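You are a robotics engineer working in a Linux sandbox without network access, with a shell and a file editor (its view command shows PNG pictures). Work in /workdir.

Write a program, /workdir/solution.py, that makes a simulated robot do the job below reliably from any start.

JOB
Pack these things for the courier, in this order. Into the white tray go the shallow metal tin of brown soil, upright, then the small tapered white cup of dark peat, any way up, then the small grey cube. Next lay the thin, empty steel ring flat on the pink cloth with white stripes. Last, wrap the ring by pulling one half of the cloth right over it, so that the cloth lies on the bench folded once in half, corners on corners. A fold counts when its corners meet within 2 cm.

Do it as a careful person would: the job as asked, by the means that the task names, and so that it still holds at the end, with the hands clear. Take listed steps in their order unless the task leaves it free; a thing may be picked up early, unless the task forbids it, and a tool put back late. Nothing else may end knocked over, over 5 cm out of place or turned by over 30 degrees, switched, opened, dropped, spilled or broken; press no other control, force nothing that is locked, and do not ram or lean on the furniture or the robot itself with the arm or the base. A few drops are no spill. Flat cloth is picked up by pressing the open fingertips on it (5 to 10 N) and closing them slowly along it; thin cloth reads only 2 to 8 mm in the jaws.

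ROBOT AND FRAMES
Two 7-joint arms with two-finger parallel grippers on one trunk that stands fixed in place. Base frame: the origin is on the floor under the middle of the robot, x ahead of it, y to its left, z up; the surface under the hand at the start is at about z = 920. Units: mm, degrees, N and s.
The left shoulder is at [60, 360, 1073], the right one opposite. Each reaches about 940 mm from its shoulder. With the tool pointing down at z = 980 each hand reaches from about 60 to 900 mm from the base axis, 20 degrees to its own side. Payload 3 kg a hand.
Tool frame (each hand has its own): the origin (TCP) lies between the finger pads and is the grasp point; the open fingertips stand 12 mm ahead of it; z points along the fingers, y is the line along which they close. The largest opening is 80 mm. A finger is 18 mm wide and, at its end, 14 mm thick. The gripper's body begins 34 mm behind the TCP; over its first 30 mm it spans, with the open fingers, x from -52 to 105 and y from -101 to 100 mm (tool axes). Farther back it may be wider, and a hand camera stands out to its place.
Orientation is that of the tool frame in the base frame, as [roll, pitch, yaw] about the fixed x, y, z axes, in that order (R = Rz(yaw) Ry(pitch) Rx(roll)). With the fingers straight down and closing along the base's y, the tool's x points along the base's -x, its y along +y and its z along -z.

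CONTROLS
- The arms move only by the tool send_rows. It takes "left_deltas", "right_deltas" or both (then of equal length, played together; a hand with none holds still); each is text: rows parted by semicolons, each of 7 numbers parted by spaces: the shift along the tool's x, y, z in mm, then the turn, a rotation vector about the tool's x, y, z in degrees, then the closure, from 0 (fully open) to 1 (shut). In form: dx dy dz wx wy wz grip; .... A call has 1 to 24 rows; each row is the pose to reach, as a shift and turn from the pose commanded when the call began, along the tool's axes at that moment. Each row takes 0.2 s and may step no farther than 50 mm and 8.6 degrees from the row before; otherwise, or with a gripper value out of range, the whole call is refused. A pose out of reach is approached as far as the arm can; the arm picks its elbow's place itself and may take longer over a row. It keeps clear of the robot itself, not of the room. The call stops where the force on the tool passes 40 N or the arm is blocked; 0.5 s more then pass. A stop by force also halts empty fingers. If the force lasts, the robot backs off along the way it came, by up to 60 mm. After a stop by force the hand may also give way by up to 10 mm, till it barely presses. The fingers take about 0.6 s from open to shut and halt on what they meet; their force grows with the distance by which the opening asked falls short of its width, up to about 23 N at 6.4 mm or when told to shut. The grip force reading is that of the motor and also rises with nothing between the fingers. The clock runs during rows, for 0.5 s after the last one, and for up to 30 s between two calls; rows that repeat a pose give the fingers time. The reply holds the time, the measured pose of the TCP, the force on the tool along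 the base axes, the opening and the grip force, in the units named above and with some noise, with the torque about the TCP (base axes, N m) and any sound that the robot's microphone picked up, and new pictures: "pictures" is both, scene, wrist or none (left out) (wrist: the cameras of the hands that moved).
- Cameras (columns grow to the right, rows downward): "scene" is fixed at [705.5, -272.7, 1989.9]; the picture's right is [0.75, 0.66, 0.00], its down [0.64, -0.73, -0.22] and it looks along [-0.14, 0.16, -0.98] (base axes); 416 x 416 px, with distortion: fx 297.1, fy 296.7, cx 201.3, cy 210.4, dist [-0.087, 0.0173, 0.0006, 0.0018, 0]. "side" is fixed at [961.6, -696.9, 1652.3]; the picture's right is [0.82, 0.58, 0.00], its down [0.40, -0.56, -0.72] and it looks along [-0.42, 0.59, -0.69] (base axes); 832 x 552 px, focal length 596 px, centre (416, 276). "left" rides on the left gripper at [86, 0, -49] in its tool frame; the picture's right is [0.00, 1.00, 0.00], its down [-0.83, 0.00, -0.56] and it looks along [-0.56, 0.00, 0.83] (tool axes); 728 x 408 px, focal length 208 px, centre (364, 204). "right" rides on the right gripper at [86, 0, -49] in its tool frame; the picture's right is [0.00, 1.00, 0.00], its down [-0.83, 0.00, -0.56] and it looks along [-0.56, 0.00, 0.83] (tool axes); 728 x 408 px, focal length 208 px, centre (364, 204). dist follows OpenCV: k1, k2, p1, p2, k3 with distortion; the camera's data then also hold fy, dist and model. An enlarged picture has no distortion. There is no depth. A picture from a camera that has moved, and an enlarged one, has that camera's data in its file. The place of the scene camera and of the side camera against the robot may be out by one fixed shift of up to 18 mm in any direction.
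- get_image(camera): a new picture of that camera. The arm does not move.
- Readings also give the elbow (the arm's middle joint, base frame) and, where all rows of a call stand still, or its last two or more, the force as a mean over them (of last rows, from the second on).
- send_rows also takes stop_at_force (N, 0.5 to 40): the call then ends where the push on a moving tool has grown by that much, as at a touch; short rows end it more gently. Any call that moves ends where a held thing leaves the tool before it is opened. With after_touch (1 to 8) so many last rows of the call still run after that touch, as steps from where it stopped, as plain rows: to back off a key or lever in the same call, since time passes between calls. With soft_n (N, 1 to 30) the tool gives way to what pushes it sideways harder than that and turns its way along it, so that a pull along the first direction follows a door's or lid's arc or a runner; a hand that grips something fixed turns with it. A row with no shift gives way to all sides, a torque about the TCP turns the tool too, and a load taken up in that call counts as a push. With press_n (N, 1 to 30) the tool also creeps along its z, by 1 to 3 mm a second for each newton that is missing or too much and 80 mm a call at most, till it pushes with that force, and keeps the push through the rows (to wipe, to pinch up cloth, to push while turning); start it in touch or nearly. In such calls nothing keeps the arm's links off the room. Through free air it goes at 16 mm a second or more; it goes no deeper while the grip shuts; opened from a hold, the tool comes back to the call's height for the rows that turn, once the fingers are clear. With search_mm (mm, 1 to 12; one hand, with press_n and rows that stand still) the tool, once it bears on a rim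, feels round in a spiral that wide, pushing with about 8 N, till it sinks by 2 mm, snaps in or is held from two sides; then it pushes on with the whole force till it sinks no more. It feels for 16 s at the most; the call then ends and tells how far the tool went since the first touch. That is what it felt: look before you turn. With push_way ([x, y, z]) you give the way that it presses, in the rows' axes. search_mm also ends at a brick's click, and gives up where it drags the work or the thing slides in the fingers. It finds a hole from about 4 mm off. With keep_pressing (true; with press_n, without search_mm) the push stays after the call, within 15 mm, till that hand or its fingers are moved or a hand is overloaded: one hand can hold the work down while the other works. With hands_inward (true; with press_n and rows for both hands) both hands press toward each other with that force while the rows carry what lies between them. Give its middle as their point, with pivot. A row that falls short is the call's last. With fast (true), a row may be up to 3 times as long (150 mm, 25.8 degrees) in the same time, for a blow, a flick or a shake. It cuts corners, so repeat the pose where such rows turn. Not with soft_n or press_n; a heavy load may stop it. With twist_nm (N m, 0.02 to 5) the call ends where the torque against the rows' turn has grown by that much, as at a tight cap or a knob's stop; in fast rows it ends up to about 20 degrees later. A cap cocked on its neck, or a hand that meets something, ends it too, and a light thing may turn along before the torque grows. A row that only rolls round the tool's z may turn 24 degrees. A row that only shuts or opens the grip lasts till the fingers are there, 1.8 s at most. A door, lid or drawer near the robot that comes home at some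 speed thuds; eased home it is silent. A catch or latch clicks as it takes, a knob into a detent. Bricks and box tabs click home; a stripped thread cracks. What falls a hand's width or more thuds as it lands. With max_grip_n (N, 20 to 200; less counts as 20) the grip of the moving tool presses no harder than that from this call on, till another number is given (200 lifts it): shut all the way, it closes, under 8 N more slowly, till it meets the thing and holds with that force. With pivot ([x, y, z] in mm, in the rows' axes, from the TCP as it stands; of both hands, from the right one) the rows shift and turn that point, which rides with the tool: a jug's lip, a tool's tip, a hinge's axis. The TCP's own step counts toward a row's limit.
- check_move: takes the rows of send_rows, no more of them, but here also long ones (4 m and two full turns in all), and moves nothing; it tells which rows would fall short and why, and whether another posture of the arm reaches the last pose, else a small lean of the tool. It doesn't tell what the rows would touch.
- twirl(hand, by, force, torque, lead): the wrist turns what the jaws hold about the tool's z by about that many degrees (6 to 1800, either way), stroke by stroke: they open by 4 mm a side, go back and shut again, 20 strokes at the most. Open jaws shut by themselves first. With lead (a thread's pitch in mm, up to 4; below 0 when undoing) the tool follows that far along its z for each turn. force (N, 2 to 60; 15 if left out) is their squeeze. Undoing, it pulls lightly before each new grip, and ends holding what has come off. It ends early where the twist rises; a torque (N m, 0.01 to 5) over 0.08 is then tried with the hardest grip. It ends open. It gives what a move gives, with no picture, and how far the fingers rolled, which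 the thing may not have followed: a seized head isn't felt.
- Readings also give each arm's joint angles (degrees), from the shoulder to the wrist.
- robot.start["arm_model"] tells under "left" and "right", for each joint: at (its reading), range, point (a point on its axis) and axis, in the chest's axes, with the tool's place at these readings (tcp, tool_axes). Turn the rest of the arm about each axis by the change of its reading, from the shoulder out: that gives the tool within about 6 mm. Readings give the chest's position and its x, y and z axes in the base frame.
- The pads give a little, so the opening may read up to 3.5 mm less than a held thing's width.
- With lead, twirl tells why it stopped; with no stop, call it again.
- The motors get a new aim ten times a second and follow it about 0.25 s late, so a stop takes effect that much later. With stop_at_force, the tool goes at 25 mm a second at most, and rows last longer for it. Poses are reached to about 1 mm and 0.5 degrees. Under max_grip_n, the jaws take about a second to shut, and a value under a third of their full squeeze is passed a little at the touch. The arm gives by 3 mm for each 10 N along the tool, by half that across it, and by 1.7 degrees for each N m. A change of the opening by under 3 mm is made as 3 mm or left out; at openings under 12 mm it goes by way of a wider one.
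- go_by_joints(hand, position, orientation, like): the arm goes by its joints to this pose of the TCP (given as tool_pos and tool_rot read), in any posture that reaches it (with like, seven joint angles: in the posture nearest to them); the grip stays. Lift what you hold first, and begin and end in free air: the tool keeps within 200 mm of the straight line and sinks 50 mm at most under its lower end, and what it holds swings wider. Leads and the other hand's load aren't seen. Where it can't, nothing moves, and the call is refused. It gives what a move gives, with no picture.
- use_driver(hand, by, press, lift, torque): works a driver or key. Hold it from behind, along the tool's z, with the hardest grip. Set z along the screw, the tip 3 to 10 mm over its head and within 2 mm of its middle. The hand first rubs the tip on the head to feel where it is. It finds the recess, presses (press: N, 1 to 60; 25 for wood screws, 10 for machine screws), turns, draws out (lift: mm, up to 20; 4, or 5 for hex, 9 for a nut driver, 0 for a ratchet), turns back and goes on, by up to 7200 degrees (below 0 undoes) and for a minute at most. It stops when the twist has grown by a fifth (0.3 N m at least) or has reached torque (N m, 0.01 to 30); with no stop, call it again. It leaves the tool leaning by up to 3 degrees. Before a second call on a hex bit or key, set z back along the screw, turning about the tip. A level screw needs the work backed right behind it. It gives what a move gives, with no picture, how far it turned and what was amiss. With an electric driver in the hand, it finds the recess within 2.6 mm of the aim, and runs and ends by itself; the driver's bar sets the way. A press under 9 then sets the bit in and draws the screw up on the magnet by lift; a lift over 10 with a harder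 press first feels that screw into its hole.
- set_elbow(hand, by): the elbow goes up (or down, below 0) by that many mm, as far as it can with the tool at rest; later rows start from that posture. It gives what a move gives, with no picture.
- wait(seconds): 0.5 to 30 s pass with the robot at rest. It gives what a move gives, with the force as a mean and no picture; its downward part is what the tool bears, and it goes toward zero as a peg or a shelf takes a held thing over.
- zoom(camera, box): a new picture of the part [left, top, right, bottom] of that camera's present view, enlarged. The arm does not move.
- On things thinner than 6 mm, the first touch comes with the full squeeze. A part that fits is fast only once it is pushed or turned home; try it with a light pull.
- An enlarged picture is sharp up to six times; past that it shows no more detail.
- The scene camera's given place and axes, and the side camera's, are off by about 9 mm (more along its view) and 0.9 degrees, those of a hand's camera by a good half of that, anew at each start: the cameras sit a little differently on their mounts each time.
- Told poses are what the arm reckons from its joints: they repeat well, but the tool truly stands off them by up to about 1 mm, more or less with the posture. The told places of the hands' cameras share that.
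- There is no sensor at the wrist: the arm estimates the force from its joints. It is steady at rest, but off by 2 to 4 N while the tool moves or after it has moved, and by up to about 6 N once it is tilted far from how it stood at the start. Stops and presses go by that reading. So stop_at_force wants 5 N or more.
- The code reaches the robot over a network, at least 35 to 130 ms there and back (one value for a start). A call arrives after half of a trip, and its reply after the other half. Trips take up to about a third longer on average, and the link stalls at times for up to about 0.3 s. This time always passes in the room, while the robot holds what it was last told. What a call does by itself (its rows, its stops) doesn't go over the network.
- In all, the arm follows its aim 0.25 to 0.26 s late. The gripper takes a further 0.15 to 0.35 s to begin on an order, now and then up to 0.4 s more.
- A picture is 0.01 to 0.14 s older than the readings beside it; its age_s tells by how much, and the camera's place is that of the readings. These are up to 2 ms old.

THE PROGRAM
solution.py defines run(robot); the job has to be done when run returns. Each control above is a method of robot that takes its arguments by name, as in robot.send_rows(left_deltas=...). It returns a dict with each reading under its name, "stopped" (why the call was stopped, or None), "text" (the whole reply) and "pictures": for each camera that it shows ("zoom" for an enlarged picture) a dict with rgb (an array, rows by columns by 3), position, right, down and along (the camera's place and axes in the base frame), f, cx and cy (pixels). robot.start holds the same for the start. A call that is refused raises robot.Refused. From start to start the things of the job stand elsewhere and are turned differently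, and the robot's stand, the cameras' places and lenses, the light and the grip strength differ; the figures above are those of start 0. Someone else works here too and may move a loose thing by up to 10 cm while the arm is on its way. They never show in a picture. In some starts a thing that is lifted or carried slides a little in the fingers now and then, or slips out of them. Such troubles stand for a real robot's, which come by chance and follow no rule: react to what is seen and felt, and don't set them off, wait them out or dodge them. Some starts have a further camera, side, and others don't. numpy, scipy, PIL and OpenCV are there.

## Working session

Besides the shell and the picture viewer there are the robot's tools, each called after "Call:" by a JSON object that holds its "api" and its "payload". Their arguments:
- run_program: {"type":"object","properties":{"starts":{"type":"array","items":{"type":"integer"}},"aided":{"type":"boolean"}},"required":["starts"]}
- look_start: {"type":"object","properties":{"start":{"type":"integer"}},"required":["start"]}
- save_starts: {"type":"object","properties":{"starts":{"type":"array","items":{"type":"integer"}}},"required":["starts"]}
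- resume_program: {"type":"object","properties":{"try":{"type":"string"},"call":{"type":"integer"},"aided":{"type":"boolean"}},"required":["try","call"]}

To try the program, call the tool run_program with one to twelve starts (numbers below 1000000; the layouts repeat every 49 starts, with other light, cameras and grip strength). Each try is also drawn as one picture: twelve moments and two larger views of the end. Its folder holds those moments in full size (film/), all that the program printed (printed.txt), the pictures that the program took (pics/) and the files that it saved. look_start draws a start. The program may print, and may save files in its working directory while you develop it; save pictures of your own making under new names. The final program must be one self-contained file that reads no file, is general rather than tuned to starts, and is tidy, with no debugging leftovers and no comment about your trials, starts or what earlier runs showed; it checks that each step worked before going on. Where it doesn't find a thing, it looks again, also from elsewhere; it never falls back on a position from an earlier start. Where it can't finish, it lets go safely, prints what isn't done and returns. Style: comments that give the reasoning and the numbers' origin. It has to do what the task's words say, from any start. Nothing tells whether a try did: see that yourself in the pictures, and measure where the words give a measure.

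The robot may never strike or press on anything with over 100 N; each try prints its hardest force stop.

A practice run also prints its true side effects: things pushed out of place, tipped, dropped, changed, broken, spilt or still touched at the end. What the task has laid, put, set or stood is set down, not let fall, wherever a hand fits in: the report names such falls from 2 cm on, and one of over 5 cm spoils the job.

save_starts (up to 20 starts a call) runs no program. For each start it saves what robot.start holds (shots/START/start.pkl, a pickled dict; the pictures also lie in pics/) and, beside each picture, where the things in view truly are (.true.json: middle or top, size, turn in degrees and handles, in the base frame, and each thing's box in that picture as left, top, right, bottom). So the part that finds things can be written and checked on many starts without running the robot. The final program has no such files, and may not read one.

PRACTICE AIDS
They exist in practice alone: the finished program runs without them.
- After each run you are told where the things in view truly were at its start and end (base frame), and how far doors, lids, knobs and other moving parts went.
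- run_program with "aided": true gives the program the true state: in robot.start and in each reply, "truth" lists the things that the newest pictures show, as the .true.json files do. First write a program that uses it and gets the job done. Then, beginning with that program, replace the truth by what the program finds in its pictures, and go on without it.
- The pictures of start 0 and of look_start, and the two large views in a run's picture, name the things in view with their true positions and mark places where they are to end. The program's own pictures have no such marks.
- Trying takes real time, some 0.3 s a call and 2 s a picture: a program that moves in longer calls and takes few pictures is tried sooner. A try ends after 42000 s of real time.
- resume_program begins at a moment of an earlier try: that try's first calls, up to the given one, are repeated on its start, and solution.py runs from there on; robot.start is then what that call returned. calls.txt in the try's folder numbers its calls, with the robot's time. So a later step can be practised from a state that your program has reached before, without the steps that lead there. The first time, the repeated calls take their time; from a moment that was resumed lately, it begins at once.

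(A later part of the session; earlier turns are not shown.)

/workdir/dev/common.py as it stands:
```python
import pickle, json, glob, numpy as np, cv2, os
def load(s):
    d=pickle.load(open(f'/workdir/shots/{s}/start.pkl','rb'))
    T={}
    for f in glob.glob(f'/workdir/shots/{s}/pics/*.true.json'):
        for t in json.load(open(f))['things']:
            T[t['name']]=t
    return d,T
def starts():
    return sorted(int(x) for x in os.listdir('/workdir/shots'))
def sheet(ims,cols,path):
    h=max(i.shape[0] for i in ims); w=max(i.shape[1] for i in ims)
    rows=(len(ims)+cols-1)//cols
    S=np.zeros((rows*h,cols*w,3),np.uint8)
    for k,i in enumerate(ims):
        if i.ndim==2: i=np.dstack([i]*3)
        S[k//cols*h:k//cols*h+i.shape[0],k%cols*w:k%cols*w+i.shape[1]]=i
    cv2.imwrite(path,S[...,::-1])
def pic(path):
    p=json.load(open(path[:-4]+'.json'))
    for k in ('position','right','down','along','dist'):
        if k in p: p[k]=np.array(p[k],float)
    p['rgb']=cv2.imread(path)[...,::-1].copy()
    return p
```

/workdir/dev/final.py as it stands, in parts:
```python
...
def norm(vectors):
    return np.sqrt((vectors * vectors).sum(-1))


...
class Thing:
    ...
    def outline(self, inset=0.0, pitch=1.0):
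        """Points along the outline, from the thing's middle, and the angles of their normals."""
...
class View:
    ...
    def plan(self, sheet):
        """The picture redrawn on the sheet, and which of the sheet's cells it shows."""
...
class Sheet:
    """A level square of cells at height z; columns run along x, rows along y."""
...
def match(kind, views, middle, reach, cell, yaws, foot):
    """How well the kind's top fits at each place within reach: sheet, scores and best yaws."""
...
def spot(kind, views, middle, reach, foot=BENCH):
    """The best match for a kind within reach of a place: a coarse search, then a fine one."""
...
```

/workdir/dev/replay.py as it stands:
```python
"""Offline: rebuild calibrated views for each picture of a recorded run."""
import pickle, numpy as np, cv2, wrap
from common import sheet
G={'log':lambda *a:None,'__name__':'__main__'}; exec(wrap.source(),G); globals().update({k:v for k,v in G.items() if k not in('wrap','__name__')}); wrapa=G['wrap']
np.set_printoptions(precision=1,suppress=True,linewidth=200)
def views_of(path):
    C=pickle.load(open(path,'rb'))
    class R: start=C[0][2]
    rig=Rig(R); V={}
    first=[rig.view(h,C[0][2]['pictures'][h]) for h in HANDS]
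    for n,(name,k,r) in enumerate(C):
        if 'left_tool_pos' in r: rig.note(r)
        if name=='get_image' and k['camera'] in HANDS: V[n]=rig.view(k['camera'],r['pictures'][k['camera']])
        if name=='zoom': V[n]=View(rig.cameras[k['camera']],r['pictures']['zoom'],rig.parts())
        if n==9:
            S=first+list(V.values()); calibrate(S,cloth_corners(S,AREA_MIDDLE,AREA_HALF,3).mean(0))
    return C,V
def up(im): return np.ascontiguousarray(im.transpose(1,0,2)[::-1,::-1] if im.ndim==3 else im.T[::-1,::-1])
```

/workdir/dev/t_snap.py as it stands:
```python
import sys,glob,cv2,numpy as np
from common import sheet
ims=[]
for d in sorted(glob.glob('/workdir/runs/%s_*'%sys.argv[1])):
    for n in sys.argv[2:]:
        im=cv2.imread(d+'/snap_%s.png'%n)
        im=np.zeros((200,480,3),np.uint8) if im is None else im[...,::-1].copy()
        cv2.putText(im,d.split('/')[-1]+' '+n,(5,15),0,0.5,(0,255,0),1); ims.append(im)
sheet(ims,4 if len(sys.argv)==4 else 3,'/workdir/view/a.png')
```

```bash
cd /workdir/runs; cut -c1-230 013_start0/log.txt | sed -n '/Done: the cup/,/Done: the cube/p' | grep -v "^      TRUTH"; python - <<'E'
import pickle
C=pickle.load(open('/workdir/data/runs/013_0.pkl','rb'))
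for n,(name,k,r) in enumerate(C):
    if name=='check_move' and 'every row' not in r['text']: print(n,{a:b for a,b in r.items() if a not in('truth',)}); print(k)
E
```

```text
Done: the cup into the tray.
approach cube left [702.9 192.6 955.  -14.8  20.   66. ] [ 826.7   52.2  959.  -194.8   20.    60. ]
    #45 check every row is in reach
    #46 t74.3 rows 14 l [ 702.3  192.7 1015.9] F[1. 1. 0.] w66.6 g0 
    #47 check every row is in reach
  update tray [783.3  67.8] 132.68 0.70 [-0.3 -0.2]
  update tin [748.7  51.4] 0.00 0.63 [-0.3 -0.4]
  update cup [784.1 113.9] 0.00 0.70 [-0.2  0.7]
  update cube [702.5 192.4] 75.19 0.69 [-0.4 -0.2]
    #50 t79.7 rows 14 l [702.6 192.2 954.4] F[-0.  1.  1.] w66.6 g0 
    #51 t81.1 rows 1 l [702.8 192.3 954.9] F[-0.  1.  1.] w50.0 g23 
width 50.00
    #52 t83.0 rows 6 l [ 702.9  191.3 1000.3] F[ 0.  1. -4.] w50.0 g23 
put [ 826.6   52.4  959.  -194.8   20.    60. ]
    #53 check left hand would fall short: row 20 (row 20: the arm is stretched; short by 26.0 mm and 287.0 degrees; another posture of the arm reaches the last pose)
    #54 check left hand would fall short: row 20 (row 20: the arm is stretched; short by 16.0 mm and 299.0 degrees; another posture of the arm reaches the last pose)
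    #55 check left hand would fall short: row 20 (row 20: the arm is stretched; short by 15.0 mm and 310.0 degrees; another posture of the arm reaches the last pose)
    #56 check left hand would fall short: row 19 (row 19: the arm is stretched; short by 33.0 mm and 309.0 degrees; another posture of the arm reaches the last pose)
Trying again: the arm finds no way for the cube.
    #57 check every row is in reach
    #58 t86.0 rows 2 l [702.9 192.9 996.3] F[ 0.  0. -3.] w50.0 g22 
    #59 t88.6 rows 10 l [701.9 192.2 954.8] F[0. 0. 0.] w50.0 g23 
    #60 t90.0 rows 1 l [701.7 192.1 953.8] F[ 1. -0.  1.] w65.9 g0 
    #61 t91.9 rows 6 l [ 701.8  192.5 1025.8] F[ 0.  0. -0.] w65.9 g0 
    #62 check every row is in reach
    #63 t93.8 rows 6 l [ 640.6  208.6 1150.4] F[2. 2. 0.] w79.9 g0 
  update tray [782.5  67.6] 132.68 0.69 [-0.8 -0.3]
  update tin [748.6  51.1] 0.00 0.66 [-0.1 -0.2]
  update cup [784.1 113.7] 0.00 0.69 [-0.  -0.2]
  search cube [700.9 192. ] 0.72
approach cube left [700.9 192.  955.  -14.8  20.   66. ] [ 825.8   52.1  959.  -194.8   20.    60. ]
    #66 check every row is in reach
    #67 t99.2 rows 6 l [ 700.9  191.8 1013.6] F[-0.  0. -0.] w65.9 g0 
    #68 check every row is in reach
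  update tray [783.3  67.7] 132.68 0.71 [0.8 0.1]
  update tin [748.9  51.4] 0.00 0.64 [0.3 0.3]
  update cup [784.5 113.8] 0.00 0.68 [0.4 0.1]
  update cube [701.2 192.4] 75.19 0.68 [0.4 0.3]
    #71 t104.1 rows 13 l [701.1 192.3 954.9] F[-0. -0.  0.] w65.9 g0 
    #72 t106.0 rows 1 l [700.7 191.8 955.4] F[-0. -1.  0.] w50.0 g24 
width 50.00
    #73 t107.8 rows 6 l [701.5 193.3 999.8] F[ 0. -0. -3.] w50.0 g23 
put [ 826.6   52.2  959.  -194.8   20.    60. ]
    #74 check left hand would fall short: row 20 (row 20: the arm is stretched; short by 26.0 mm and 287.0 degrees; another posture of the arm reaches the last pose)
    #75 check left hand would fall short: row 20 (row 20: the arm is stretched; short by 16.0 mm and 300.0 degrees; another posture of the arm reaches the last pose)
    #76 check left hand would fall short: row 20 (row 20: the arm is stretched; short by 14.0 mm and 311.0 degrees; another posture of the arm reaches the last pose)
    #77 check left hand would fall short: row 19 (row 19: the arm is stretched; short by 33.0 mm and 310.0 degrees; another posture of the arm reaches the last pose)
Trying again: the arm finds no way for the cube.
    #78 check every row is in reach
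    #79 t110.8 rows 2 l [701.2 192.2 996.5] F[ 0. -1. -2.] w50.0 g23 
    #80 t113.8 rows 10 l [701.5 192.2 955.2] F[ 1. -1. -2.] w50.0 g22 stopped in row 10 (left hand): the force on the tool changed by as muc
    #81 t115.1 rows 1 l [701.5 192.2 955.2] F[ 1. -1.  1.] w65.9 g0 
    #82 t116.9 rows 6 l [ 701.4  192.5 1026.1] F[ 1.  0. -1.] w65.9 g0 
    #83 check every row is in reach
    #84 t118.9 rows 6 l [ 640.7  207.8 1150.2] F[1. 0. 0.] w79.9 g0 
  update tray [782.6  67.7] 132.68 0.69 [-0.7  0. ]
  update tin [748.5  51.1] 0.00 0.66 [-0.4 -0.4]
  update cup [784.1 113.8] 0.00 0.69 [-0.4  0. ]
  search cube [701.6 192. ] 0.71
approach cube left [701.6 192.  955.  -14.8  20.   66. ] [ 825.9   52.2  959.  -194.8   20.    60. ]
    #87 check every row is in reach
    #88 t124.3 rows 6 l [ 701.8  193.2 1013.9] F[0. 0. 0.] w65.9 g0 
    #89 check left hand would fall short: row 21 (row 21: the arm is stretched; short by 14.0 mm and 294.0 degrees; another posture of the arm reaches the last pose)
    #90 check left hand would fall short: row 20 (row 20: the arm is stretched; short by 31.0 mm and 288.0 degrees; another posture of the arm reaches the last pose)
    #91 check left hand would fall short: row 20 (row 20: the arm is stretched; short by 15.0 mm and 310.0 degrees; another posture of the arm reaches the last pose)
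    #92 check left hand would fall short: row 19 (row 19: the arm is stretched; short by 32.0 mm and 310.0 degrees; another posture of the arm reaches the last pose)
approach cube left [701.6 192.  955.  -14.8 -10.   66. ] [813.3  40.6 959.  -14.8 -10.   60. ]
    #93 check every row is in reach
    #94 t130.0 rows 6 l [ 701.1  191.2 1015.5] F[-1.  1. -1.] w65.9 g0 
    #95 check every row is in reach
  update tray [783.3  67.7] 132.68 0.68 [0.7 0. ]
  update tin [748.8  51.3] 0.00 0.65 [0.3 0.3]
  update cup [784.3 113.8] 0.00 0.70 [0.2 0. ]
  update cube [701.2 192.4] 75.19 0.63 [-0.4  0.3]
    #98 t135.4 rows 14 l [701.9 192.8 954.1] F[-1.  0.  1.] w65.9 g0 
    #99 t137.1 rows 1 l [701.7 192.7 954.4] F[-3.  1.  2.] w50.0 g23 
width 50.00
    #100 t139.0 rows 6 l [ 701.3  192.5 1000.9] F[-0.  0. -4.] w50.0 g23 
put [814.   40.6 959.  -14.8 -10.   60. ]
    #101 check every row is in reach
    #102 t143.0 rows 12 l [ 813.9   41.4 1000.4] F[-1.  0. -4.] w50.0 g23 
  update tray [784.8  68.4] 132.14 0.48 [1.5 0.7]
  update tin [749.2  53. ] 0.00 0.76 [0.4 1.6]
  update cup [785.  115.4] 0.00 0.81 [0.7 1.6]
    #105 t146.7 rows 10 l [814.5  39.8 958.8] F[ 1.  1. -0.] w50.0 g23 
short 0.80
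    #106 t147.7 rows 1 l [814.4  40.  957.4] F[1. 1. 1.] w59.9 g0 
    #107 t149.6 rows 6 l [ 814.1   39.9 1025.6] F[ 0.  2. -1.] w59.9 g0 
  update tray [784.4  69.1] 132.68 0.50 [-0.4  0.7]
  update tin [749.7  52.7] 0.00 0.69 [ 0.5 -0.2]
  update cup [785.  115.4] 0.00 0.82 [-0.  0.]
  update cube [814.4  40.3] 75.19 0.49 [ 0.4 -0.4]
Done: the cube into the tray.
53 {'stopped': None, 'text': 'left hand would fall short: row 20 (row 20: the arm is stretched; short by 26.0 mm and 287.0 degrees; another posture of the arm reaches the last pose)', 'left hand would fall short': 'row 20 (row 20: the arm is stretched; short by 26.0 mm and 287.0 degrees; another posture of the arm reaches the last pose)', 'pictures': {}}
{'left_deltas': '5.052 0.048 -13.805 0.176 -0.000 0.065 1.000; 5.052 0.048 -13.805 0.176 -0.000 0.065 1.000; 6.025 -29.349 -13.551 -4.985 -0.033 14.169 1.000; 6.512 -44.048 -13.424 -7.566 -0.049 21.222 1.000; 6.999 -58.747 -13.297 -10.147 -0.066 28.274 1.000; 7.973 -88.144 -13.044 -15.309 -0.098 42.379 1.000; 8.460 -102.843 -12.917 -17.890 -0.113 49.432 1.000; 8.946 -117.541 -12.790 -20.470 -0.129 56.484 1.000; 9.920 -146.939 -12.536 -25.632 -0.159 70.589 1.000; 10.407 -161.637 -12.409 -28.214 -0.173 77.641 1.000; 10.894 -176.336 -12.282 -30.795 -0.187 84.694 1.000; -1.686 -170.248 -16.865 -33.376 -0.200 91.746 1.000; -14.265 -164.159 -21.447 -35.958 -0.213 98.798 1.000; -39.424 -151.983 -30.611 -41.121 -0.237 112.902 1.000; -52.003 -145.894 -35.193 -43.704 -0.248 119.954 1.000; -64.582 -139.806 -39.775 -46.286 -0.258 127.006 1.000; -89.741 -127.629 -48.940 -51.453 -0.275 141.109 1.000; -102.320 -121.541 -53.522 -54.037 -0.282 148.161 1.000; -114.900 -115.453 -58.104 -56.621 -0.288 155.212 1.000; -140.058 -103.276 -67.268 61.631 0.294 -168.868 1.000; -140.058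 -103.276 -67.268 61.631 0.294 -168.868 1.000; -145.213 -103.325 -53.182 61.631 0.294 -168.868 1.000; -159.303 -103.459 -14.679 61.631 0.294 -168.868 0.250; -159.303 -103.459 -14.679 61.631 0.294 -168.868 0.250', 'right_deltas': '0.000 0.000 0.000 -0.194 0.000 -0.035 0.000; 0.000 0.000 0.000 -0.194 0.000 -0.035 0.000; 0.000 0.000 0.000 -0.194 0.000 -0.035 0.000; 0.000 0.000 0.000 -0.194 0.000 -0.035 0.000; 0.000 0.000 0.000 -0.194 0.000 -0.035 0.000; 0.000 0.000 0.000 -0.194 0.000 -0.035 0.000; 0.000 0.000 0.000 -0.194 0.000 -0.035 0.000; 0.000 0.000 0.000 -0.194 0.000 -0.035 0.000; 0.000 0.000 0.000 -0.194 0.000 -0.035 0.000; 0.000 0.000 0.000 -0.194 0.000 -0.035 0.000; 0.000 0.000 0.000 -0.194 0.000 -0.035 0.000; 0.000 0.000 0.000 -0.194 0.000 -0.035 0.000; 0.000 0.000 0.000 -0.194 0.000 -0.035 0.000; 0.000 0.000 0.000 -0.194 0.000 -0.035 0.000; 0.000 0.000 0.000 -0.194 0.000 -0.035 0.000; 0.000 0.000 0.000 -0.194 0.000 -0.035 0.000; 0.000 0.000 0.000 -0.194 0.000 -0.035 0.000; 0.000 0.000 0.000 -0.194 0.000 -0.035 0.000; 0.000 0.000 0.000 -0.194 0.000 -0.035 0.000; 0.000 0.000 0.000 -0.194 0.000 -0.035 0.000; 0.000 0.000 0.000 -0.194 0.000 -0.035 0.000; 0.000 0.000 0.000 -0.194 0.000 -0.035 0.000; 0.000 0.000 0.000 -0.194 0.000 -0.035 0.000; 0.000 0.000 0.000 -0.194 0.000 -0.035 0.000'}
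54 {'stopped': None, 'text': 'left hand would fall short: row 20 (row 20: the arm is stretched; short by 16.0 mm and 299.0 degrees; another posture of the arm reaches the last pose)', 'left hand would fall short': 'row 20 (row 20: the arm is stretched; short by 16.0 mm and 299.0 degrees; another posture of the arm reaches the last pose)', 'pictures': {}}
{'left_deltas': '10.258 0.098 -28.032 0.176 -0.000 0.065 1.000; 20.516 0.196 -56.064 0.176 -0.000 0.065 1.000; 24.631 -11.920 -54.600 -2.404 -0.016 7.117 1.000; 28.746 -24.035 -53.137 -4.985 -0.033 14.169 1.000; 36.975 -48.267 -50.210 -10.147 -0.066 28.274 1.000; 41.089 -60.382 -48.746 -12.728 -0.082 35.327 1.000; 49.319 -84.613 -45.819 -17.890 -0.113 49.432 1.000; 53.433 -96.729 -44.356 -20.470 -0.129 56.484 1.000; 57.548 -108.844 -42.893 -23.051 -0.144 63.537 1.000; 65.777 -133.076 -39.966 -28.214 -0.173 77.641 1.000; 69.892 -145.191 -38.502 -30.795 -0.187 84.694 1.000; 53.684 -141.686 -44.421 -33.376 -0.200 91.746 1.000; 37.477 -138.181 -50.340 -35.958 -0.213 98.798 1.000; 5.063 -131.170 -62.177 -41.121 -0.237 112.902 1.000; -11.144 -127.665 -68.096 -43.704 -0.248 119.954 1.000; -43.558 -120.655 -79.934 -48.869 -0.267 134.058 1.000; -59.765 -117.149 -85.852 -51.453 -0.275 141.109 1.000; -75.972 -113.644 -91.771 -54.037 -0.282 148.161 1.000; -108.387 -106.634 -103.609 -59.207 -0.292 162.263 1.000; -124.594 -103.128 -109.527 61.631 0.294 -168.868 1.000; -134.904 -103.227 -81.355 61.631 0.294 -168.868 1.000; -145.213 -103.325 -53.182 61.631 0.294 -168.868 1.000; -159.303 -103.459 -14.679 61.631 0.294 -168.868 0.250; -159.303 -103.459 -14.679 61.631 0.294 -168.868 0.250', 'right_deltas': '0.000 0.000 0.000 -0.194 0.000 -0.035 0.000; 0.000 0.000 0.000 -0.194 0.000 -0.035 0.000; 0.000 0.000 0.000 -0.194 0.000 -0.035 0.000;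 0.000 0.000 0.000 -0.194 0.000 -0.035 0.000; 0.000 0.000 0.000 -0.194 0.000 -0.035 0.000; 0.000 0.000 0.000 -0.194 0.000 -0.035 0.000; 0.000 0.000 0.000 -0.194 0.000 -0.035 0.000; 0.000 0.000 0.000 -0.194 0.000 -0.035 0.000; 0.000 0.000 0.000 -0.194 0.000 -0.035 0.000; 0.000 0.000 0.000 -0.194 0.000 -0.035 0.000; 0.000 0.000 0.000 -0.194 0.000 -0.035 0.000; 0.000 0.000 0.000 -0.194 0.000 -0.035 0.000; 0.000 0.000 0.000 -0.194 0.000 -0.035 0.000; 0.000 0.000 0.000 -0.194 0.000 -0.035 0.000; 0.000 0.000 0.000 -0.194 0.000 -0.035 0.000; 0.000 0.000 0.000 -0.194 0.000 -0.035 0.000; 0.000 0.000 0.000 -0.194 0.000 -0.035 0.000; 0.000 0.000 0.000 -0.194 0.000 -0.035 0.000; 0.000 0.000 0.000 -0.194 0.000 -0.035 0.000; 0.000 0.000 0.000 -0.194 0.000 -0.035 0.000; 0.000 0.000 0.000 -0.194 0.000 -0.035 0.000; 0.000 0.000 0.000 -0.194 0.000 -0.035 0.000; 0.000 0.000 0.000 -0.194 0.000 -0.035 0.000; 0.000 0.000 0.000 -0.194 0.000 -0.035 0.000'}
55 {'stopped': None, 'text': 'left hand would fall short: row 20 (row 20: the arm is stretched; short by 15.0 mm and 310.0 degrees; another posture of the arm reaches the last pose)', 'left hand would fall short': 'row 20 (row 20: the arm is stretched; short by 15.0 mm and 310.0 degrees; another posture of the arm reaches the last pose)', 'pictures': {}}
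{'left_deltas': '11.421 0.109 -31.209 0.176 -0.000 0.065 1.000; 34.263 0.327 -93.627 0.176 -0.000 0.065 1.000; 34.263 0.327 -93.627 0.176 -0.000 0.065 1.000; 35.237 -29.071 -93.373 -4.985 -0.033 14.169 1.000; 35.723 -43.769 -93.247 -7.566 -0.049 21.222 1.000; 36.697 -73.167 -92.993 -12.728 -0.082 35.327 1.000; 37.184 -87.865 -92.866 -15.309 -0.098 42.379 1.000; 38.158 -117.263 -92.612 -20.470 -0.129 56.484 1.000; 38.644 -131.961 -92.486 -23.051 -0.144 63.537 1.000; 39.618 -161.359 -92.232 -28.214 -0.173 77.641 1.000; 40.105 -176.057 -92.105 -30.795 -0.187 84.694 1.000; 27.525 -169.969 -96.687 -33.376 -0.200 91.746 1.000; 14.946 -163.881 -101.269 -35.958 -0.213 98.798 1.000; -10.213 -151.704 -110.434 -41.121 -0.237 112.902 1.000; -22.792 -145.616 -115.016 -43.704 -0.248 119.954 1.000; -47.951 -133.439 -124.180 -48.869 -0.267 134.058 1.000; -60.530 -127.351 -128.762 -51.453 -0.275 141.109 1.000; -85.689 -115.174 -137.927 -56.621 -0.288 155.212 1.000; -98.268 -109.086 -142.509 -59.207 -0.292 162.263 1.000; -110.847 -102.997 -147.091 61.631 0.294 -168.868 1.000; -122.303 -103.106 -115.788 61.631 0.294 -168.868 1.000; -145.213 -103.325 -53.182 61.631 0.294 -168.868 1.000; -145.213 -103.325 -53.182 61.631 0.294 -168.868 1.000; -159.303 -103.459 -14.679 61.631 0.294 -168.868 0.250', 'right_deltas': '0.000 0.000 0.000 -0.194 0.000 -0.035 0.000; 0.000 0.000 0.000 -0.194 0.000 -0.035 0.000; 0.000 0.000 0.000 -0.194 0.000 -0.035 0.000; 0.000 0.000 0.000 -0.194 0.000 -0.035 0.000; 0.000 0.000 0.000 -0.194 0.000 -0.035 0.000; 0.000 0.000 0.000 -0.194 0.000 -0.035 0.000; 0.000 0.000 0.000 -0.194 0.000 -0.035 0.000; 0.000 0.000 0.000 -0.194 0.000 -0.035 0.000; 0.000 0.000 0.000 -0.194 0.000 -0.035 0.000; 0.000 0.000 0.000 -0.194 0.000 -0.035 0.000; 0.000 0.000 0.000 -0.194 0.000 -0.035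 0.000; 0.000 0.000 0.000 -0.194 0.000 -0.035 0.000; 0.000 0.000 0.000 -0.194 0.000 -0.035 0.000; 0.000 0.000 0.000 -0.194 0.000 -0.035 0.000; 0.000 0.000 0.000 -0.194 0.000 -0.035 0.000; 0.000 0.000 0.000 -0.194 0.000 -0.035 0.000; 0.000 0.000 0.000 -0.194 0.000 -0.035 0.000; 0.000 0.000 0.000 -0.194 0.000 -0.035 0.000; 0.000 0.000 0.000 -0.194 0.000 -0.035 0.000; 0.000 0.000 0.000 -0.194 0.000 -0.035 0.000; 0.000 0.000 0.000 -0.194 0.000 -0.035 0.000; 0.000 0.000 0.000 -0.194 0.000 -0.035 0.000; 0.000 0.000 0.000 -0.194 0.000 -0.035 0.000; 0.000 0.000 0.000 -0.194 0.000 -0.035 0.000'}
56 {'stopped': None, 'text': 'left hand would fall short: row 19 (row 19: the arm is stretched; short by 33.0 mm and 309.0 degrees; another posture of the arm reaches the last pose)', 'left hand would fall short': 'row 19 (row 19: the arm is stretched; short by 33.0 mm and 309.0 degrees; another posture of the arm reaches the last pose)', 'pictures': {}}
< truncated lines 101-111 >
... 0.000 0.000 0.000 -0.194 0.000 -0.035 0.000'}
90 {'stopped': None, 'text': 'left hand would fall short: row 20 (row 20: the arm is stretched; short by 31.0 mm and 288.0 degrees; another posture of the arm reaches the last pose)', 'left hand would fall short': 'row 20 (row 20: the arm is stretched; short by 31.0 mm and 288.0 degrees; another posture of the arm reaches the last pose)', 'pictures': {}}
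{'left_deltas': '-4.813 -1.229 13.038 -0.005 -0.000 0.287 0.175; 5.448 -1.180 -15.152 -0.005 -0.000 0.287 0.175; 15.709 -1.131 -43.343 -0.005 -0.000 0.287 0.175; 19.817 -13.252 -41.869 -2.570 -0.006 7.335 0.244; 23.925 -25.373 -40.395 -5.135 -0.013 14.382 0.312; 32.142 -49.615 -37.446 -10.267 -0.025 28.477 0.450; 36.250 -61.736 -35.972 -12.833 -0.031 35.524 0.519; 44.467 -85.978 -33.024 -17.967 -0.043 49.619 0.656; 48.576 -98.099 -31.550 -20.534 -0.049 56.666 0.725; 56.792 -122.341 -28.601 -25.669 -0.062 70.759 0.863; 60.901 -134.463 -27.127 -28.237 -0.068 77.806 0.931; 65.009 -146.584 -25.653 -30.805 -0.074 84.853 1.000; 48.733 -143.138 -31.571 -33.374 -0.080 91.899 1.000; 16.180 -136.247 -43.407 -38.512 -0.092 105.991 1.000; -0.096 -132.801 -49.326 -41.082 -0.099 113.037 1.000; -32.649 -125.910 -61.162 -46.223 -0.111 127.129 1.000; -48.926 -122.465 -67.080 -48.794 -0.117 134.175 1.000; -81.478 -115.573 -78.916 -53.937 -0.129 148.265 1.000; -97.755 -112.128 -84.834 -56.510 -0.136 155.310 1.000; -130.308 -105.237 -96.670 61.471 0.147 -168.889 1.000; -130.308 -105.237 -96.670 61.471 0.147 -168.889 1.000; -150.829 -105.335 -40.289 61.471 0.147 -168.889 1.000; -150.829 -105.335 -40.289 61.471 0.147 -168.889 1.000; -164.852 -105.402 -1.762 61.471 0.147 -168.889 0.250', 'right_deltas': '0.000 0.000 0.000 -0.194 0.000 -0.035 0.000; 0.000 0.000 0.000 -0.194 0.000 -0.035 0.000; 0.000 0.000 0.000 -0.194 0.000 -0.035 0.000; 0.000 0.000 0.000 -0.194 0.000 -0.035 0.000; 0.000 0.000 0.000 -0.194 0.000 -0.035 0.000; 0.000 0.000 0.000 -0.194 0.000 -0.035 0.000; 0.000 0.000 0.000 -0.194 0.000 -0.035 0.000; 0.000 0.000 0.000 -0.194 0.000 -0.035 0.000; 0.000 0.000 0.000 -0.194 0.000 -0.035 0.000; 0.000 0.000 0.000 -0.194 0.000 -0.035 0.000; 0.000 0.000 0.000 -0.194 0.000 -0.035 0.000; 0.000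 0.000 0.000 -0.194 0.000 -0.035 0.000; 0.000 0.000 0.000 -0.194 0.000 -0.035 0.000; 0.000 0.000 0.000 -0.194 0.000 -0.035 0.000; 0.000 0.000 0.000 -0.194 0.000 -0.035 0.000; 0.000 0.000 0.000 -0.194 0.000 -0.035 0.000; 0.000 0.000 0.000 -0.194 0.000 -0.035 0.000; 0.000 0.000 0.000 -0.194 0.000 -0.035 0.000; 0.000 0.000 0.000 -0.194 0.000 -0.035 0.000; 0.000 0.000 0.000 -0.194 0.000 -0.035 0.000; 0.000 0.000 0.000 -0.194 0.000 -0.035 0.000; 0.000 0.000 0.000 -0.194 0.000 -0.035 0.000; 0.000 0.000 0.000 -0.194 0.000 -0.035 0.000; 0.000 0.000 0.000 -0.194 0.000 -0.035 0.000'}
91 {'stopped': None, 'text': 'left hand would fall short: row 20 (row 20: the arm is stretched; short by 15.0 mm and 310.0 degrees; another posture of the arm reaches the last pose)', 'left hand would fall short': 'row 20 (row 20: the arm is stretched; short by 15.0 mm and 310.0 degrees; another posture of the arm reaches the last pose)', 'pictures': {}}
{'left_deltas': '-4.813 -1.229 13.038 -0.005 -0.000 0.287 0.175; 6.588 -1.174 -18.285 -0.005 -0.000 0.287 0.175; 17.989 -1.120 -49.608 -0.005 -0.000 0.287 0.175; 29.389 -1.065 -80.931 -0.005 -0.000 0.287 0.175; 29.847 -15.789 -80.790 -2.570 -0.006 7.335 0.244; 30.763 -45.236 -80.508 -7.701 -0.019 21.430 0.381; 31.679 -74.684 -80.226 -12.833 -0.031 35.524 0.519; 32.137 -89.407 -80.085 -15.400 -0.037 42.572 0.588; 33.053 -118.855 -79.803 -20.534 -0.049 56.666 0.725; 33.511 -133.579 -79.662 -23.101 -0.056 63.713 0.794; 34.427 -163.026 -79.380 -28.237 -0.068 77.806 0.931; 34.885 -177.750 -79.239 -30.805 -0.074 84.853 1.000; 22.259 -171.702 -83.824 -33.374 -0.080 91.899 1.000; -2.993 -159.605 -92.994 -38.512 -0.092 105.991 1.000; -28.245 -147.509 -102.164 -43.652 -0.105 120.083 1.000; -40.871 -141.460 -106.749 -46.223 -0.111 127.129 1.000; -66.123 -129.364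 -115.918 -51.365 -0.123 141.220 1.000; -78.749 -123.316 -120.503 -53.937 -0.129 148.265 1.000; -104.001 -111.219 -129.673 -59.083 -0.142 162.355 1.000; -116.627 -105.171 -134.258 61.471 0.147 -168.889 1.000; -128.027 -105.226 -102.935 61.471 0.147 -168.889 1.000; -150.829 -105.335 -40.289 61.471 0.147 -168.889 1.000; -150.829 -105.335 -40.289 61.471 0.147 -168.889 1.000; -164.852 -105.402 -1.762 61.471 0.147 -168.889 0.250', 'right_deltas': '0.000 0.000 0.000 -0.194 0.000 -0.035 0.000; 0.000 0.000 0.000 -0.194 0.000 -0.035 0.000; 0.000 0.000 0.000 -0.194 0.000 -0.035 0.000; 0.000 0.000 0.000 -0.194 0.000 -0.035 0.000; 0.000 0.000 0.000 -0.194 0.000 -0.035 0.000; 0.000 0.000 0.000 -0.194 0.000 -0.035 0.000; 0.000 0.000 0.000 -0.194 0.000 -0.035 0.000; 0.000 0.000 0.000 -0.194 0.000 -0.035 0.000; 0.000 0.000 0.000 -0.194 0.000 -0.035 0.000; 0.000 0.000 0.000 -0.194 0.000 -0.035 0.000; 0.000 0.000 0.000 -0.194 0.000 -0.035 0.000; 0.000 0.000 0.000 -0.194 0.000 -0.035 0.000; 0.000 0.000 0.000 -0.194 0.000 -0.035 0.000; 0.000 0.000 0.000 -0.194 0.000 -0.035 0.000; 0.000 0.000 0.000 -0.194 0.000 -0.035 0.000; 0.000 0.000 0.000 -0.194 0.000 -0.035 0.000; 0.000 0.000 0.000 -0.194 0.000 -0.035 0.000; 0.000 0.000 0.000 -0.194 0.000 -0.035 0.000; 0.000 0.000 0.000 -0.194 0.000 -0.035 0.000; 0.000 0.000 0.000 -0.194 0.000 -0.035 0.000; 0.000 0.000 0.000 -0.194 0.000 -0.035 0.000; 0.000 0.000 0.000 -0.194 0.000 -0.035 0.000; 0.000 0.000 0.000 -0.194 0.000 -0.035 0.000; 0.000 0.000 0.000 -0.194 0.000 -0.035 0.000'}
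92 {'stopped': None, 'text': 'left hand would fall short: row 19 (row 19: the arm is stretched; short by 32.0 mm and 310.0 degrees; another posture of the arm reaches the last pose)', 'left hand would fall short': 'row 19 (row 19: the arm is stretched; short by 32.0 mm and 310.0 degrees; another posture of the arm reaches the last pose)', 'pictures': {}}
{'left_deltas': '-4.813 -1.229 13.038 -0.005 -0.000 0.287 0.175; 8.013 -1.167 -22.200 -0.005 -0.000 0.287 0.175; 20.839 -1.106 -57.439 -0.005 -0.000 0.287 0.175; 46.490 -0.983 -127.915 -0.005 -0.000 0.287 0.175; 50.599 -13.104 -126.441 -2.570 -0.006 7.335 0.244; 54.707 -25.225 -124.967 -5.135 -0.013 14.382 0.312; 62.924 -49.467 -122.019 -10.267 -0.025 28.477 0.450; 71.141 -73.709 -119.070 -15.400 -0.037 42.572 0.588; 79.357 -97.952 -116.122 -20.534 -0.049 56.666 0.725; 83.466 -110.073 -114.648 -23.101 -0.056 63.713 0.794; 91.683 -134.315 -111.699 -28.237 -0.068 77.806 0.931; 95.791 -146.436 -110.225 -30.805 -0.074 84.853 1.000; 79.515 -142.990 -116.143 -33.374 -0.080 91.899 1.000; 46.962 -136.099 -127.980 -38.512 -0.092 105.991 1.000; 14.409 -129.208 -139.816 -43.652 -0.105 120.083 1.000; -1.867 -125.763 -145.734 -46.223 -0.111 127.129 1.000; -34.420 -118.871 -157.570 -51.365 -0.123 141.220 1.000; -66.973 -111.980 -169.406 -56.510 -0.136 155.310 1.000; -99.526 -105.089 -181.243 61.471 0.147 -168.889 1.000; -99.526 -105.089 -181.243 61.471 0.147 -168.889 1.000; -125.177 -105.212 -110.766 61.471 0.147 -168.889 1.000; -150.829 -105.335 -40.289 61.471 0.147 -168.889 1.000; -150.829 -105.335 -40.289 61.471 0.147 -168.889 1.000; -164.852 -105.402 -1.762 61.471 0.147 -168.889 0.250', 'right_deltas': '0.000 0.000 0.000 -0.194 0.000 -0.035 0.000; 0.000 0.000 0.000 -0.194 0.000 -0.035 0.000; 0.000 0.000 0.000 -0.194 0.000 -0.035 0.000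; 0.000 0.000 0.000 -0.194 0.000 -0.035 0.000; 0.000 0.000 0.000 -0.194 0.000 -0.035 0.000; 0.000 0.000 0.000 -0.194 0.000 -0.035 0.000; 0.000 0.000 0.000 -0.194 0.000 -0.035 0.000; 0.000 0.000 0.000 -0.194 0.000 -0.035 0.000; 0.000 0.000 0.000 -0.194 0.000 -0.035 0.000; 0.000 0.000 0.000 -0.194 0.000 -0.035 0.000; 0.000 0.000 0.000 -0.194 0.000 -0.035 0.000; 0.000 0.000 0.000 -0.194 0.000 -0.035 0.000; 0.000 0.000 0.000 -0.194 0.000 -0.035 0.000; 0.000 0.000 0.000 -0.194 0.000 -0.035 0.000; 0.000 0.000 0.000 -0.194 0.000 -0.035 0.000; 0.000 0.000 0.000 -0.194 0.000 -0.035 0.000; 0.000 0.000 0.000 -0.194 0.000 -0.035 0.000; 0.000 0.000 0.000 -0.194 0.000 -0.035 0.000; 0.000 0.000 0.000 -0.194 0.000 -0.035 0.000; 0.000 0.000 0.000 -0.194 0.000 -0.035 0.000; 0.000 0.000 0.000 -0.194 0.000 -0.035 0.000; 0.000 0.000 0.000 -0.194 0.000 -0.035 0.000; 0.000 0.000 0.000 -0.194 0.000 -0.035 0.000; 0.000 0.000 0.000 -0.194 0.000 -0.035 0.000'}
127 {'stopped': None, 'text': 'left hand would fall short: row 15, 16 (row 15: the arm would meet the other arm; short by 16.0 mm and 0.0 degrees; no clear posture reaches the last pose from here; it does with the tool turned by [0.0, -15.0, 0.0] degrees about the base axes)', 'left hand would fall short': 'row 15, 16 (row 15: the arm would meet the other arm; short by 16.0 mm and 0.0 degrees; no clear posture reaches the last pose from here; it does with the tool turned by [0.0, -15.0, 0.0] degrees about the base axes)', 'pictures': {}}
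{'left_deltas': '-30.740 -28.025 8.721 0.000 0.000 -0.000 0.217; -61.480 -56.050 17.442 0.000 0.000 -0.000 0.433; -92.221 -84.076 26.164 0.000 0.000 -0.000 0.650; -92.221 -84.076 26.164 0.000 0.000 -0.000 0.650; -122.961 -112.101 34.885 -0.016 -0.833 0.094 0.650; -153.701 -140.126 43.606 -0.030 -1.667 0.187 0.650; -184.441 -168.151 52.327 -0.043 -2.500 0.281 0.650; -215.182 -196.176 61.048 -0.055 -3.333 0.376 0.650; -245.922 -224.202 69.769 -0.065 -4.167 0.470 0.650; -276.662 -252.227 78.491 -0.074 -5.000 0.565 0.650; -307.402 -280.252 87.212 -0.082 -5.833 0.660 0.650; -338.142 -308.277 95.933 -0.088 -6.667 0.755 0.650; -368.883 -336.302 104.654 -0.093 -7.500 0.850 0.650; -399.623 -364.328 113.375 -0.097 -8.333 0.945 0.650; -430.363 -392.353 122.096 -0.099 -9.166 1.041 0.650; -461.103 -420.378 130.818 -0.099 -10.000 1.136 0.650; -461.103 -420.378 130.818 -0.099 -10.000 1.136 0.650; -461.103 -420.378 130.818 -0.099 -10.000 1.136 0.650; -461.103 -420.378 130.818 -0.099 -10.000 1.136 0.650; -461.103 -420.378 130.818 -0.099 -10.000 1.136 0.650', 'right_deltas': '16.859 -4.635 -0.298 -0.086 -0.013 -7.998 0.139; 33.717 -9.270 -0.596 -0.073 -0.025 -15.996 0.203; 50.576 -13.906 -0.894 -0.060 -0.037 -23.994 0.267; 67.435 -18.541 -1.192 -0.048 -0.050 -31.991 0.331; 84.293 -23.176 -1.490 -0.036 -0.062 -39.989 0.394; 101.152 -27.811 -1.788 -0.024 -0.073 -47.987 0.458; 118.011 -32.446 -2.086 -0.013 -0.085 -55.985 0.522; 134.870 -37.081 -2.384 -0.003 -0.096 -63.983 0.586; 151.728 -41.717 -2.682 0.008 -0.106 -71.980 0.650; 151.728 -41.717 -2.682 0.008 -0.106 -71.980 0.650; 135.892 -63.474 -4.014 0.018 -0.116 -79.978 0.650; 120.056 -85.232 -5.346 0.027 -0.125 -87.976 0.650; 104.219 -106.990 -6.678 0.036 -0.134 -95.974 0.650; 88.383 -128.747 -8.010 0.045 -0.142 -103.972 0.650; 72.547 -150.505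 -9.342 0.053 -0.149 -111.970 0.650; 56.710 -172.263 -10.674 0.062 -0.155 -119.967 0.650; 40.874 -194.020 -12.006 0.070 -0.160 -127.965 0.650; 25.038 -215.778 -13.338 0.077 -0.164 -135.963 0.650; 9.201 -237.536 -14.669 0.085 -0.166 -143.961 0.650; 9.201 -237.536 -14.669 0.085 -0.166 -143.961 0.650'}
128 {'stopped': None, 'text': 'left hand would fall short: row 9, 10, 11, 12, 13 (row 9: the arm would meet the other arm; short by 9.0 mm and 0.0 degrees; no clear posture reaches the last pose from here; it does with the tool turned by [0.0, -15.0, 0.0] degrees about the base axes)', 'left hand would fall short': 'row 9, 10, 11, 12, 13 (row 9: the arm would meet the other arm; short by 9.0 mm and 0.0 degrees; no clear posture reaches the last pose from here; it does with the tool turned by [0.0, -15.0, 0.0] degrees about the base axes)', 'pictures': {}}
{'left_deltas': '-30.740 -28.025 8.721 0.000 0.000 -0.000 0.217; -92.221 -84.076 26.164 0.000 0.000 -0.000 0.650; -92.221 -84.076 26.164 0.000 0.000 -0.000 0.650; -153.701 -140.126 43.606 -0.030 -1.667 0.187 0.650; -184.441 -168.151 52.327 -0.043 -2.500 0.281 0.650; -245.922 -224.202 69.769 -0.065 -4.167 0.470 0.650; -276.662 -252.227 78.491 -0.074 -5.000 0.565 0.650; -338.142 -308.277 95.933 -0.088 -6.667 0.755 0.650; -399.623 -364.328 113.375 -0.097 -8.333 0.945 0.650; -430.363 -392.353 122.096 -0.099 -9.166 1.041 0.650; -461.103 -420.378 130.818 -0.099 -10.000 1.136 0.650; -461.103 -420.378 130.818 -0.099 -10.000 1.136 0.650; -461.103 -420.378 130.818 -0.099 -10.000 1.136 0.650; -461.103 -420.378 130.818 -0.099 -10.000 1.136 0.650; -461.103 -420.378 130.818 -0.099 -10.000 1.136 0.650; -461.103 -420.378 130.818 -0.099 -10.000 1.136 0.650; -461.103 -420.378 130.818 -0.099 -10.000 1.136 0.650; -461.103 -420.378 130.818 -0.099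 -10.000 1.136 0.650; -461.103 -420.378 130.818 -0.099 -10.000 1.136 0.650; -461.103 -420.378 130.818 -0.099 -10.000 1.136 0.650; -461.103 -420.378 130.818 -0.099 -10.000 1.136 0.650; -461.103 -420.378 130.818 -0.099 -10.000 1.136 0.650; -461.103 -420.378 130.818 -0.099 -10.000 1.136 0.650; -461.103 -420.378 130.818 -0.099 -10.000 1.136 0.650', 'right_deltas': '0.000 0.000 0.000 -0.100 -0.000 -0.000 0.075; 0.000 0.000 0.000 -0.100 -0.000 -0.000 0.075; 0.000 0.000 0.000 -0.100 -0.000 -0.000 0.075; 0.000 0.000 0.000 -0.100 -0.000 -0.000 0.075; 0.000 0.000 0.000 -0.100 -0.000 -0.000 0.075; 0.000 0.000 0.000 -0.100 -0.000 -0.000 0.075; 0.000 0.000 0.000 -0.100 -0.000 -0.000 0.075; 0.000 0.000 0.000 -0.100 -0.000 -0.000 0.075; 0.000 0.000 0.000 -0.100 -0.000 -0.000 0.075; 0.000 0.000 0.000 -0.100 -0.000 -0.000 0.075; 0.000 0.000 0.000 -0.100 -0.000 -0.000 0.075; 16.859 -4.635 -0.298 -0.086 -0.013 -7.998 0.139; 50.576 -13.906 -0.894 -0.060 -0.037 -23.994 0.267; 67.435 -18.541 -1.192 -0.048 -0.050 -31.991 0.331; 101.152 -27.811 -1.788 -0.024 -0.073 -47.987 0.458; 118.011 -32.446 -2.086 -0.013 -0.085 -55.985 0.522; 151.728 -41.717 -2.682 0.008 -0.106 -71.980 0.650; 135.892 -63.474 -4.014 0.018 -0.116 -79.978 0.650; 120.056 -85.232 -5.346 0.027 -0.125 -87.976 0.650; 88.383 -128.747 -8.010 0.045 -0.142 -103.972 0.650; 72.547 -150.505 -9.342 0.053 -0.149 -111.970 0.650; 40.874 -194.020 -12.006 0.070 -0.160 -127.965 0.650; 25.038 -215.778 -13.338 0.077 -0.164 -135.963 0.650; 9.201 -237.536 -14.669 0.085 -0.166 -143.961 0.650'}
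147 {'stopped': None, 'text': 'left hand would fall short: row 4 (row 4: the arm would meet the other arm; short by 12.0 mm and 2.0 degrees; another posture of the arm reaches the last pose)', 'left hand would fall short': 'row 4 (row 4: the arm would meet the other arm; short by 12.0 mm and 2.0 degrees; another posture of the arm reaches the last pose)', 'pictures': {}}
{'left_deltas': '0.349 -12.021 -28.549 0.005 4.975 -0.115 0.750; 0.697 -24.043 -57.099 0.020 9.950 -0.230 0.625; 0.697 -24.043 -57.099 0.020 9.950 -0.230 0.625; 1.046 -36.064 -85.648 0.046 14.925 -0.344 0.625; 1.395 -48.086 -114.198 0.081 19.900 -0.456 0.625; 1.395 -48.086 -114.198 0.081 19.900 -0.456 0.625', 'right_deltas': '-0.329 10.363 -22.983 0.100 0.000 0.000 0.625; -0.329 10.363 -22.983 0.100 0.000 0.000 0.625; -0.768 24.180 -53.628 0.093 6.600 0.119 0.625; -1.207 37.998 -84.272 0.073 13.200 0.237 0.625; -1.646 51.815 -114.916 0.039 19.800 0.353 0.625; -1.646 51.815 -114.916 0.039 19.800 0.353 0.625'}
```

```bash
cd /workdir/dev; python t_snap.py 017 end
```

```text
(no output)
```

View /workdir/view/a.png

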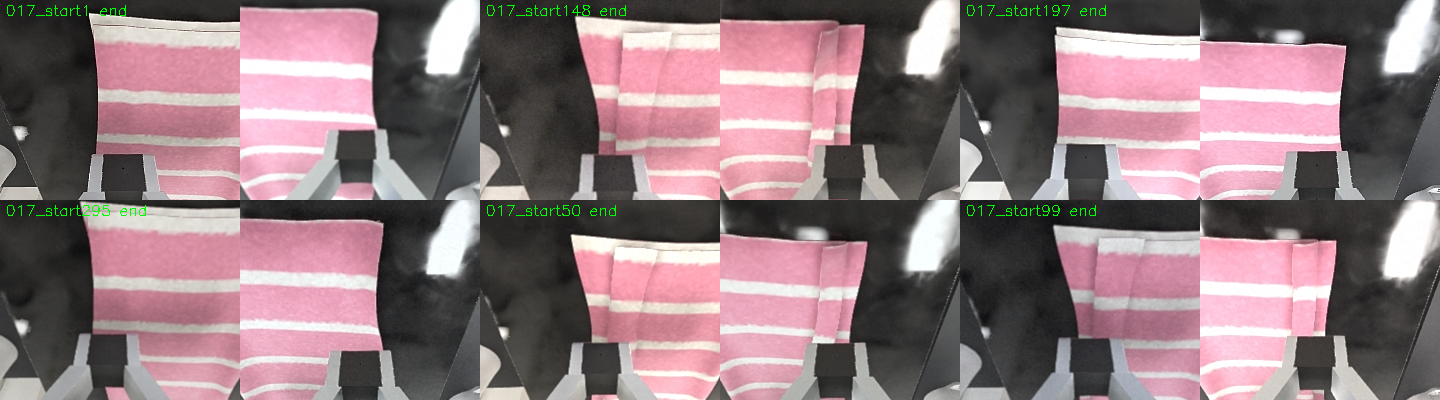

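```bash
cd /workdir/dev; cat > t_tray.py <<'E'
from replay import *
import glob,sys
NAMES={TIN:'wet soil tin',CUP:'peat crucible',CUBE:'test mortar cube',RING:'specimen ring',TRAY:'sample tray'}
for f in sys.argv[1:]:
    C,V=views_of('/workdir/data/runs/%s.pkl'%f)
    T=[t for t in C[0][2]['truth'] if t['name']=='sample tray'][0]; xy=np.array(T['centre'][:2],float)
    out=[]
    for n in V:
        if n>9 and C[n][0]=='zoom' and C[n-1][0]=='get_image' and C[n-2][0]=='send_rows':
            h=C[n-1][1]['camera']; p=np.array(C[n-2][2][h+'_tool_pos']); w=C[n-2][2][h+'_grip_width']
            if norm(p[:2]-xy)>90: continue
            vs=[V[n-1],V[n]]
            t=spot(TRAY,vs,xy,125)
            o,sc,yw=match(TRAY,vs,xy,125,3.0,np.arange(0,180,2.2),BENCH)
            P=o+3.0*np.indices(sc.shape).T; far=norm(P-xy)>20
            pts=Thing(TRAY,xy,T['yaw']); pts=xy+pts.outline()[0]; sh=Sheet(xy,150,950,1.0); seen=[v.plan(sh)[1][tuple((pts-sh.origin[:2]).round().astype(int).T[::-1])] for v in vs]
            out.append('%d:%.2f e%.0f f%.2f s%.2f'%(n,t.score,norm(t.xy-xy),sc[far].max(),np.any(seen,0).mean()))
    print(f,' | '.join(out))
E
python t_tray.py 012_0 012_23 013_12 013_16 013_34
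```

```text
012_0 19:0.56 e1 f0.40 s1.00 | 24:0.62 e1 f0.43 s1.00 | 33:0.59 e1 f0.38 s1.00 | 38:0.63 e1 f0.42 s1.00 | 48:0.27 e15 f0.26 s0.67 | 53:0.51 e2 f0.36 s0.75
012_23 18:0.59 e0 f0.38 s1.00 | 23:0.64 e0 f0.40 s1.00 | 32:0.41 e2 f0.26 s0.62 | 37:0.54 e1 f0.31 s0.72 | 46:0.50 e1 f0.26 s0.95 | 51:0.69 e1 f0.37 s0.95
013_12 27:0.28 e3 f0.22 s0.84 | 32:0.63 e2 f0.29 s0.87 | 44:0.53 e3 f0.31 s0.84 | 49:0.72 e3 f0.32 s0.98 | 61:0.23 e2 f0.18 s0.62 | 66:0.33 e2 f0.26 s0.62
013_16 22:0.58 e0 f0.32 s0.99 | 27:0.61 e1 f0.36 s0.99 | 39:0.55 e2 f0.33 s0.89 | 44:0.60 e2 f0.34 s0.89 | 56:0.27 e3 f0.20 s0.67 | 61:0.29 e3 f0.26 s0.68
013_34 22:0.32 e2 f0.25 s0.72 | 27:0.42 e1 f0.32 s0.79 | 39:0.31 e6 f0.23 s0.61 | 44:0.42 e4 f0.25 s0.74
```

```bash
cd /workdir/dev; cat > t_tray2.py <<'E'
from replay import *
ims=[]
for f,ns in (('013_12',(27,61)),('013_34',(22,39)),('012_0',(48,)),('013_16',(56,))):
    C,V=views_of('/workdir/data/runs/%s.pkl'%f)
    T=[t for t in C[0][2]['truth'] if t['name']=='sample tray'][0]; xy=np.array(T['centre'][:2],float)
    for n in ns:
        sh=Sheet(xy,170,950,1.3)
        for v in (V[n-1],V[n]):
            im,shown=v.plan(sh); im=im.copy(); im[~shown]=im[~shown]//2+np.array([0,60,0],np.uint8); ims.append(up(im))
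sheet(ims,6,'/workdir/view/a.png')
E
python t_tray2.py
```

```text
(no output)
```

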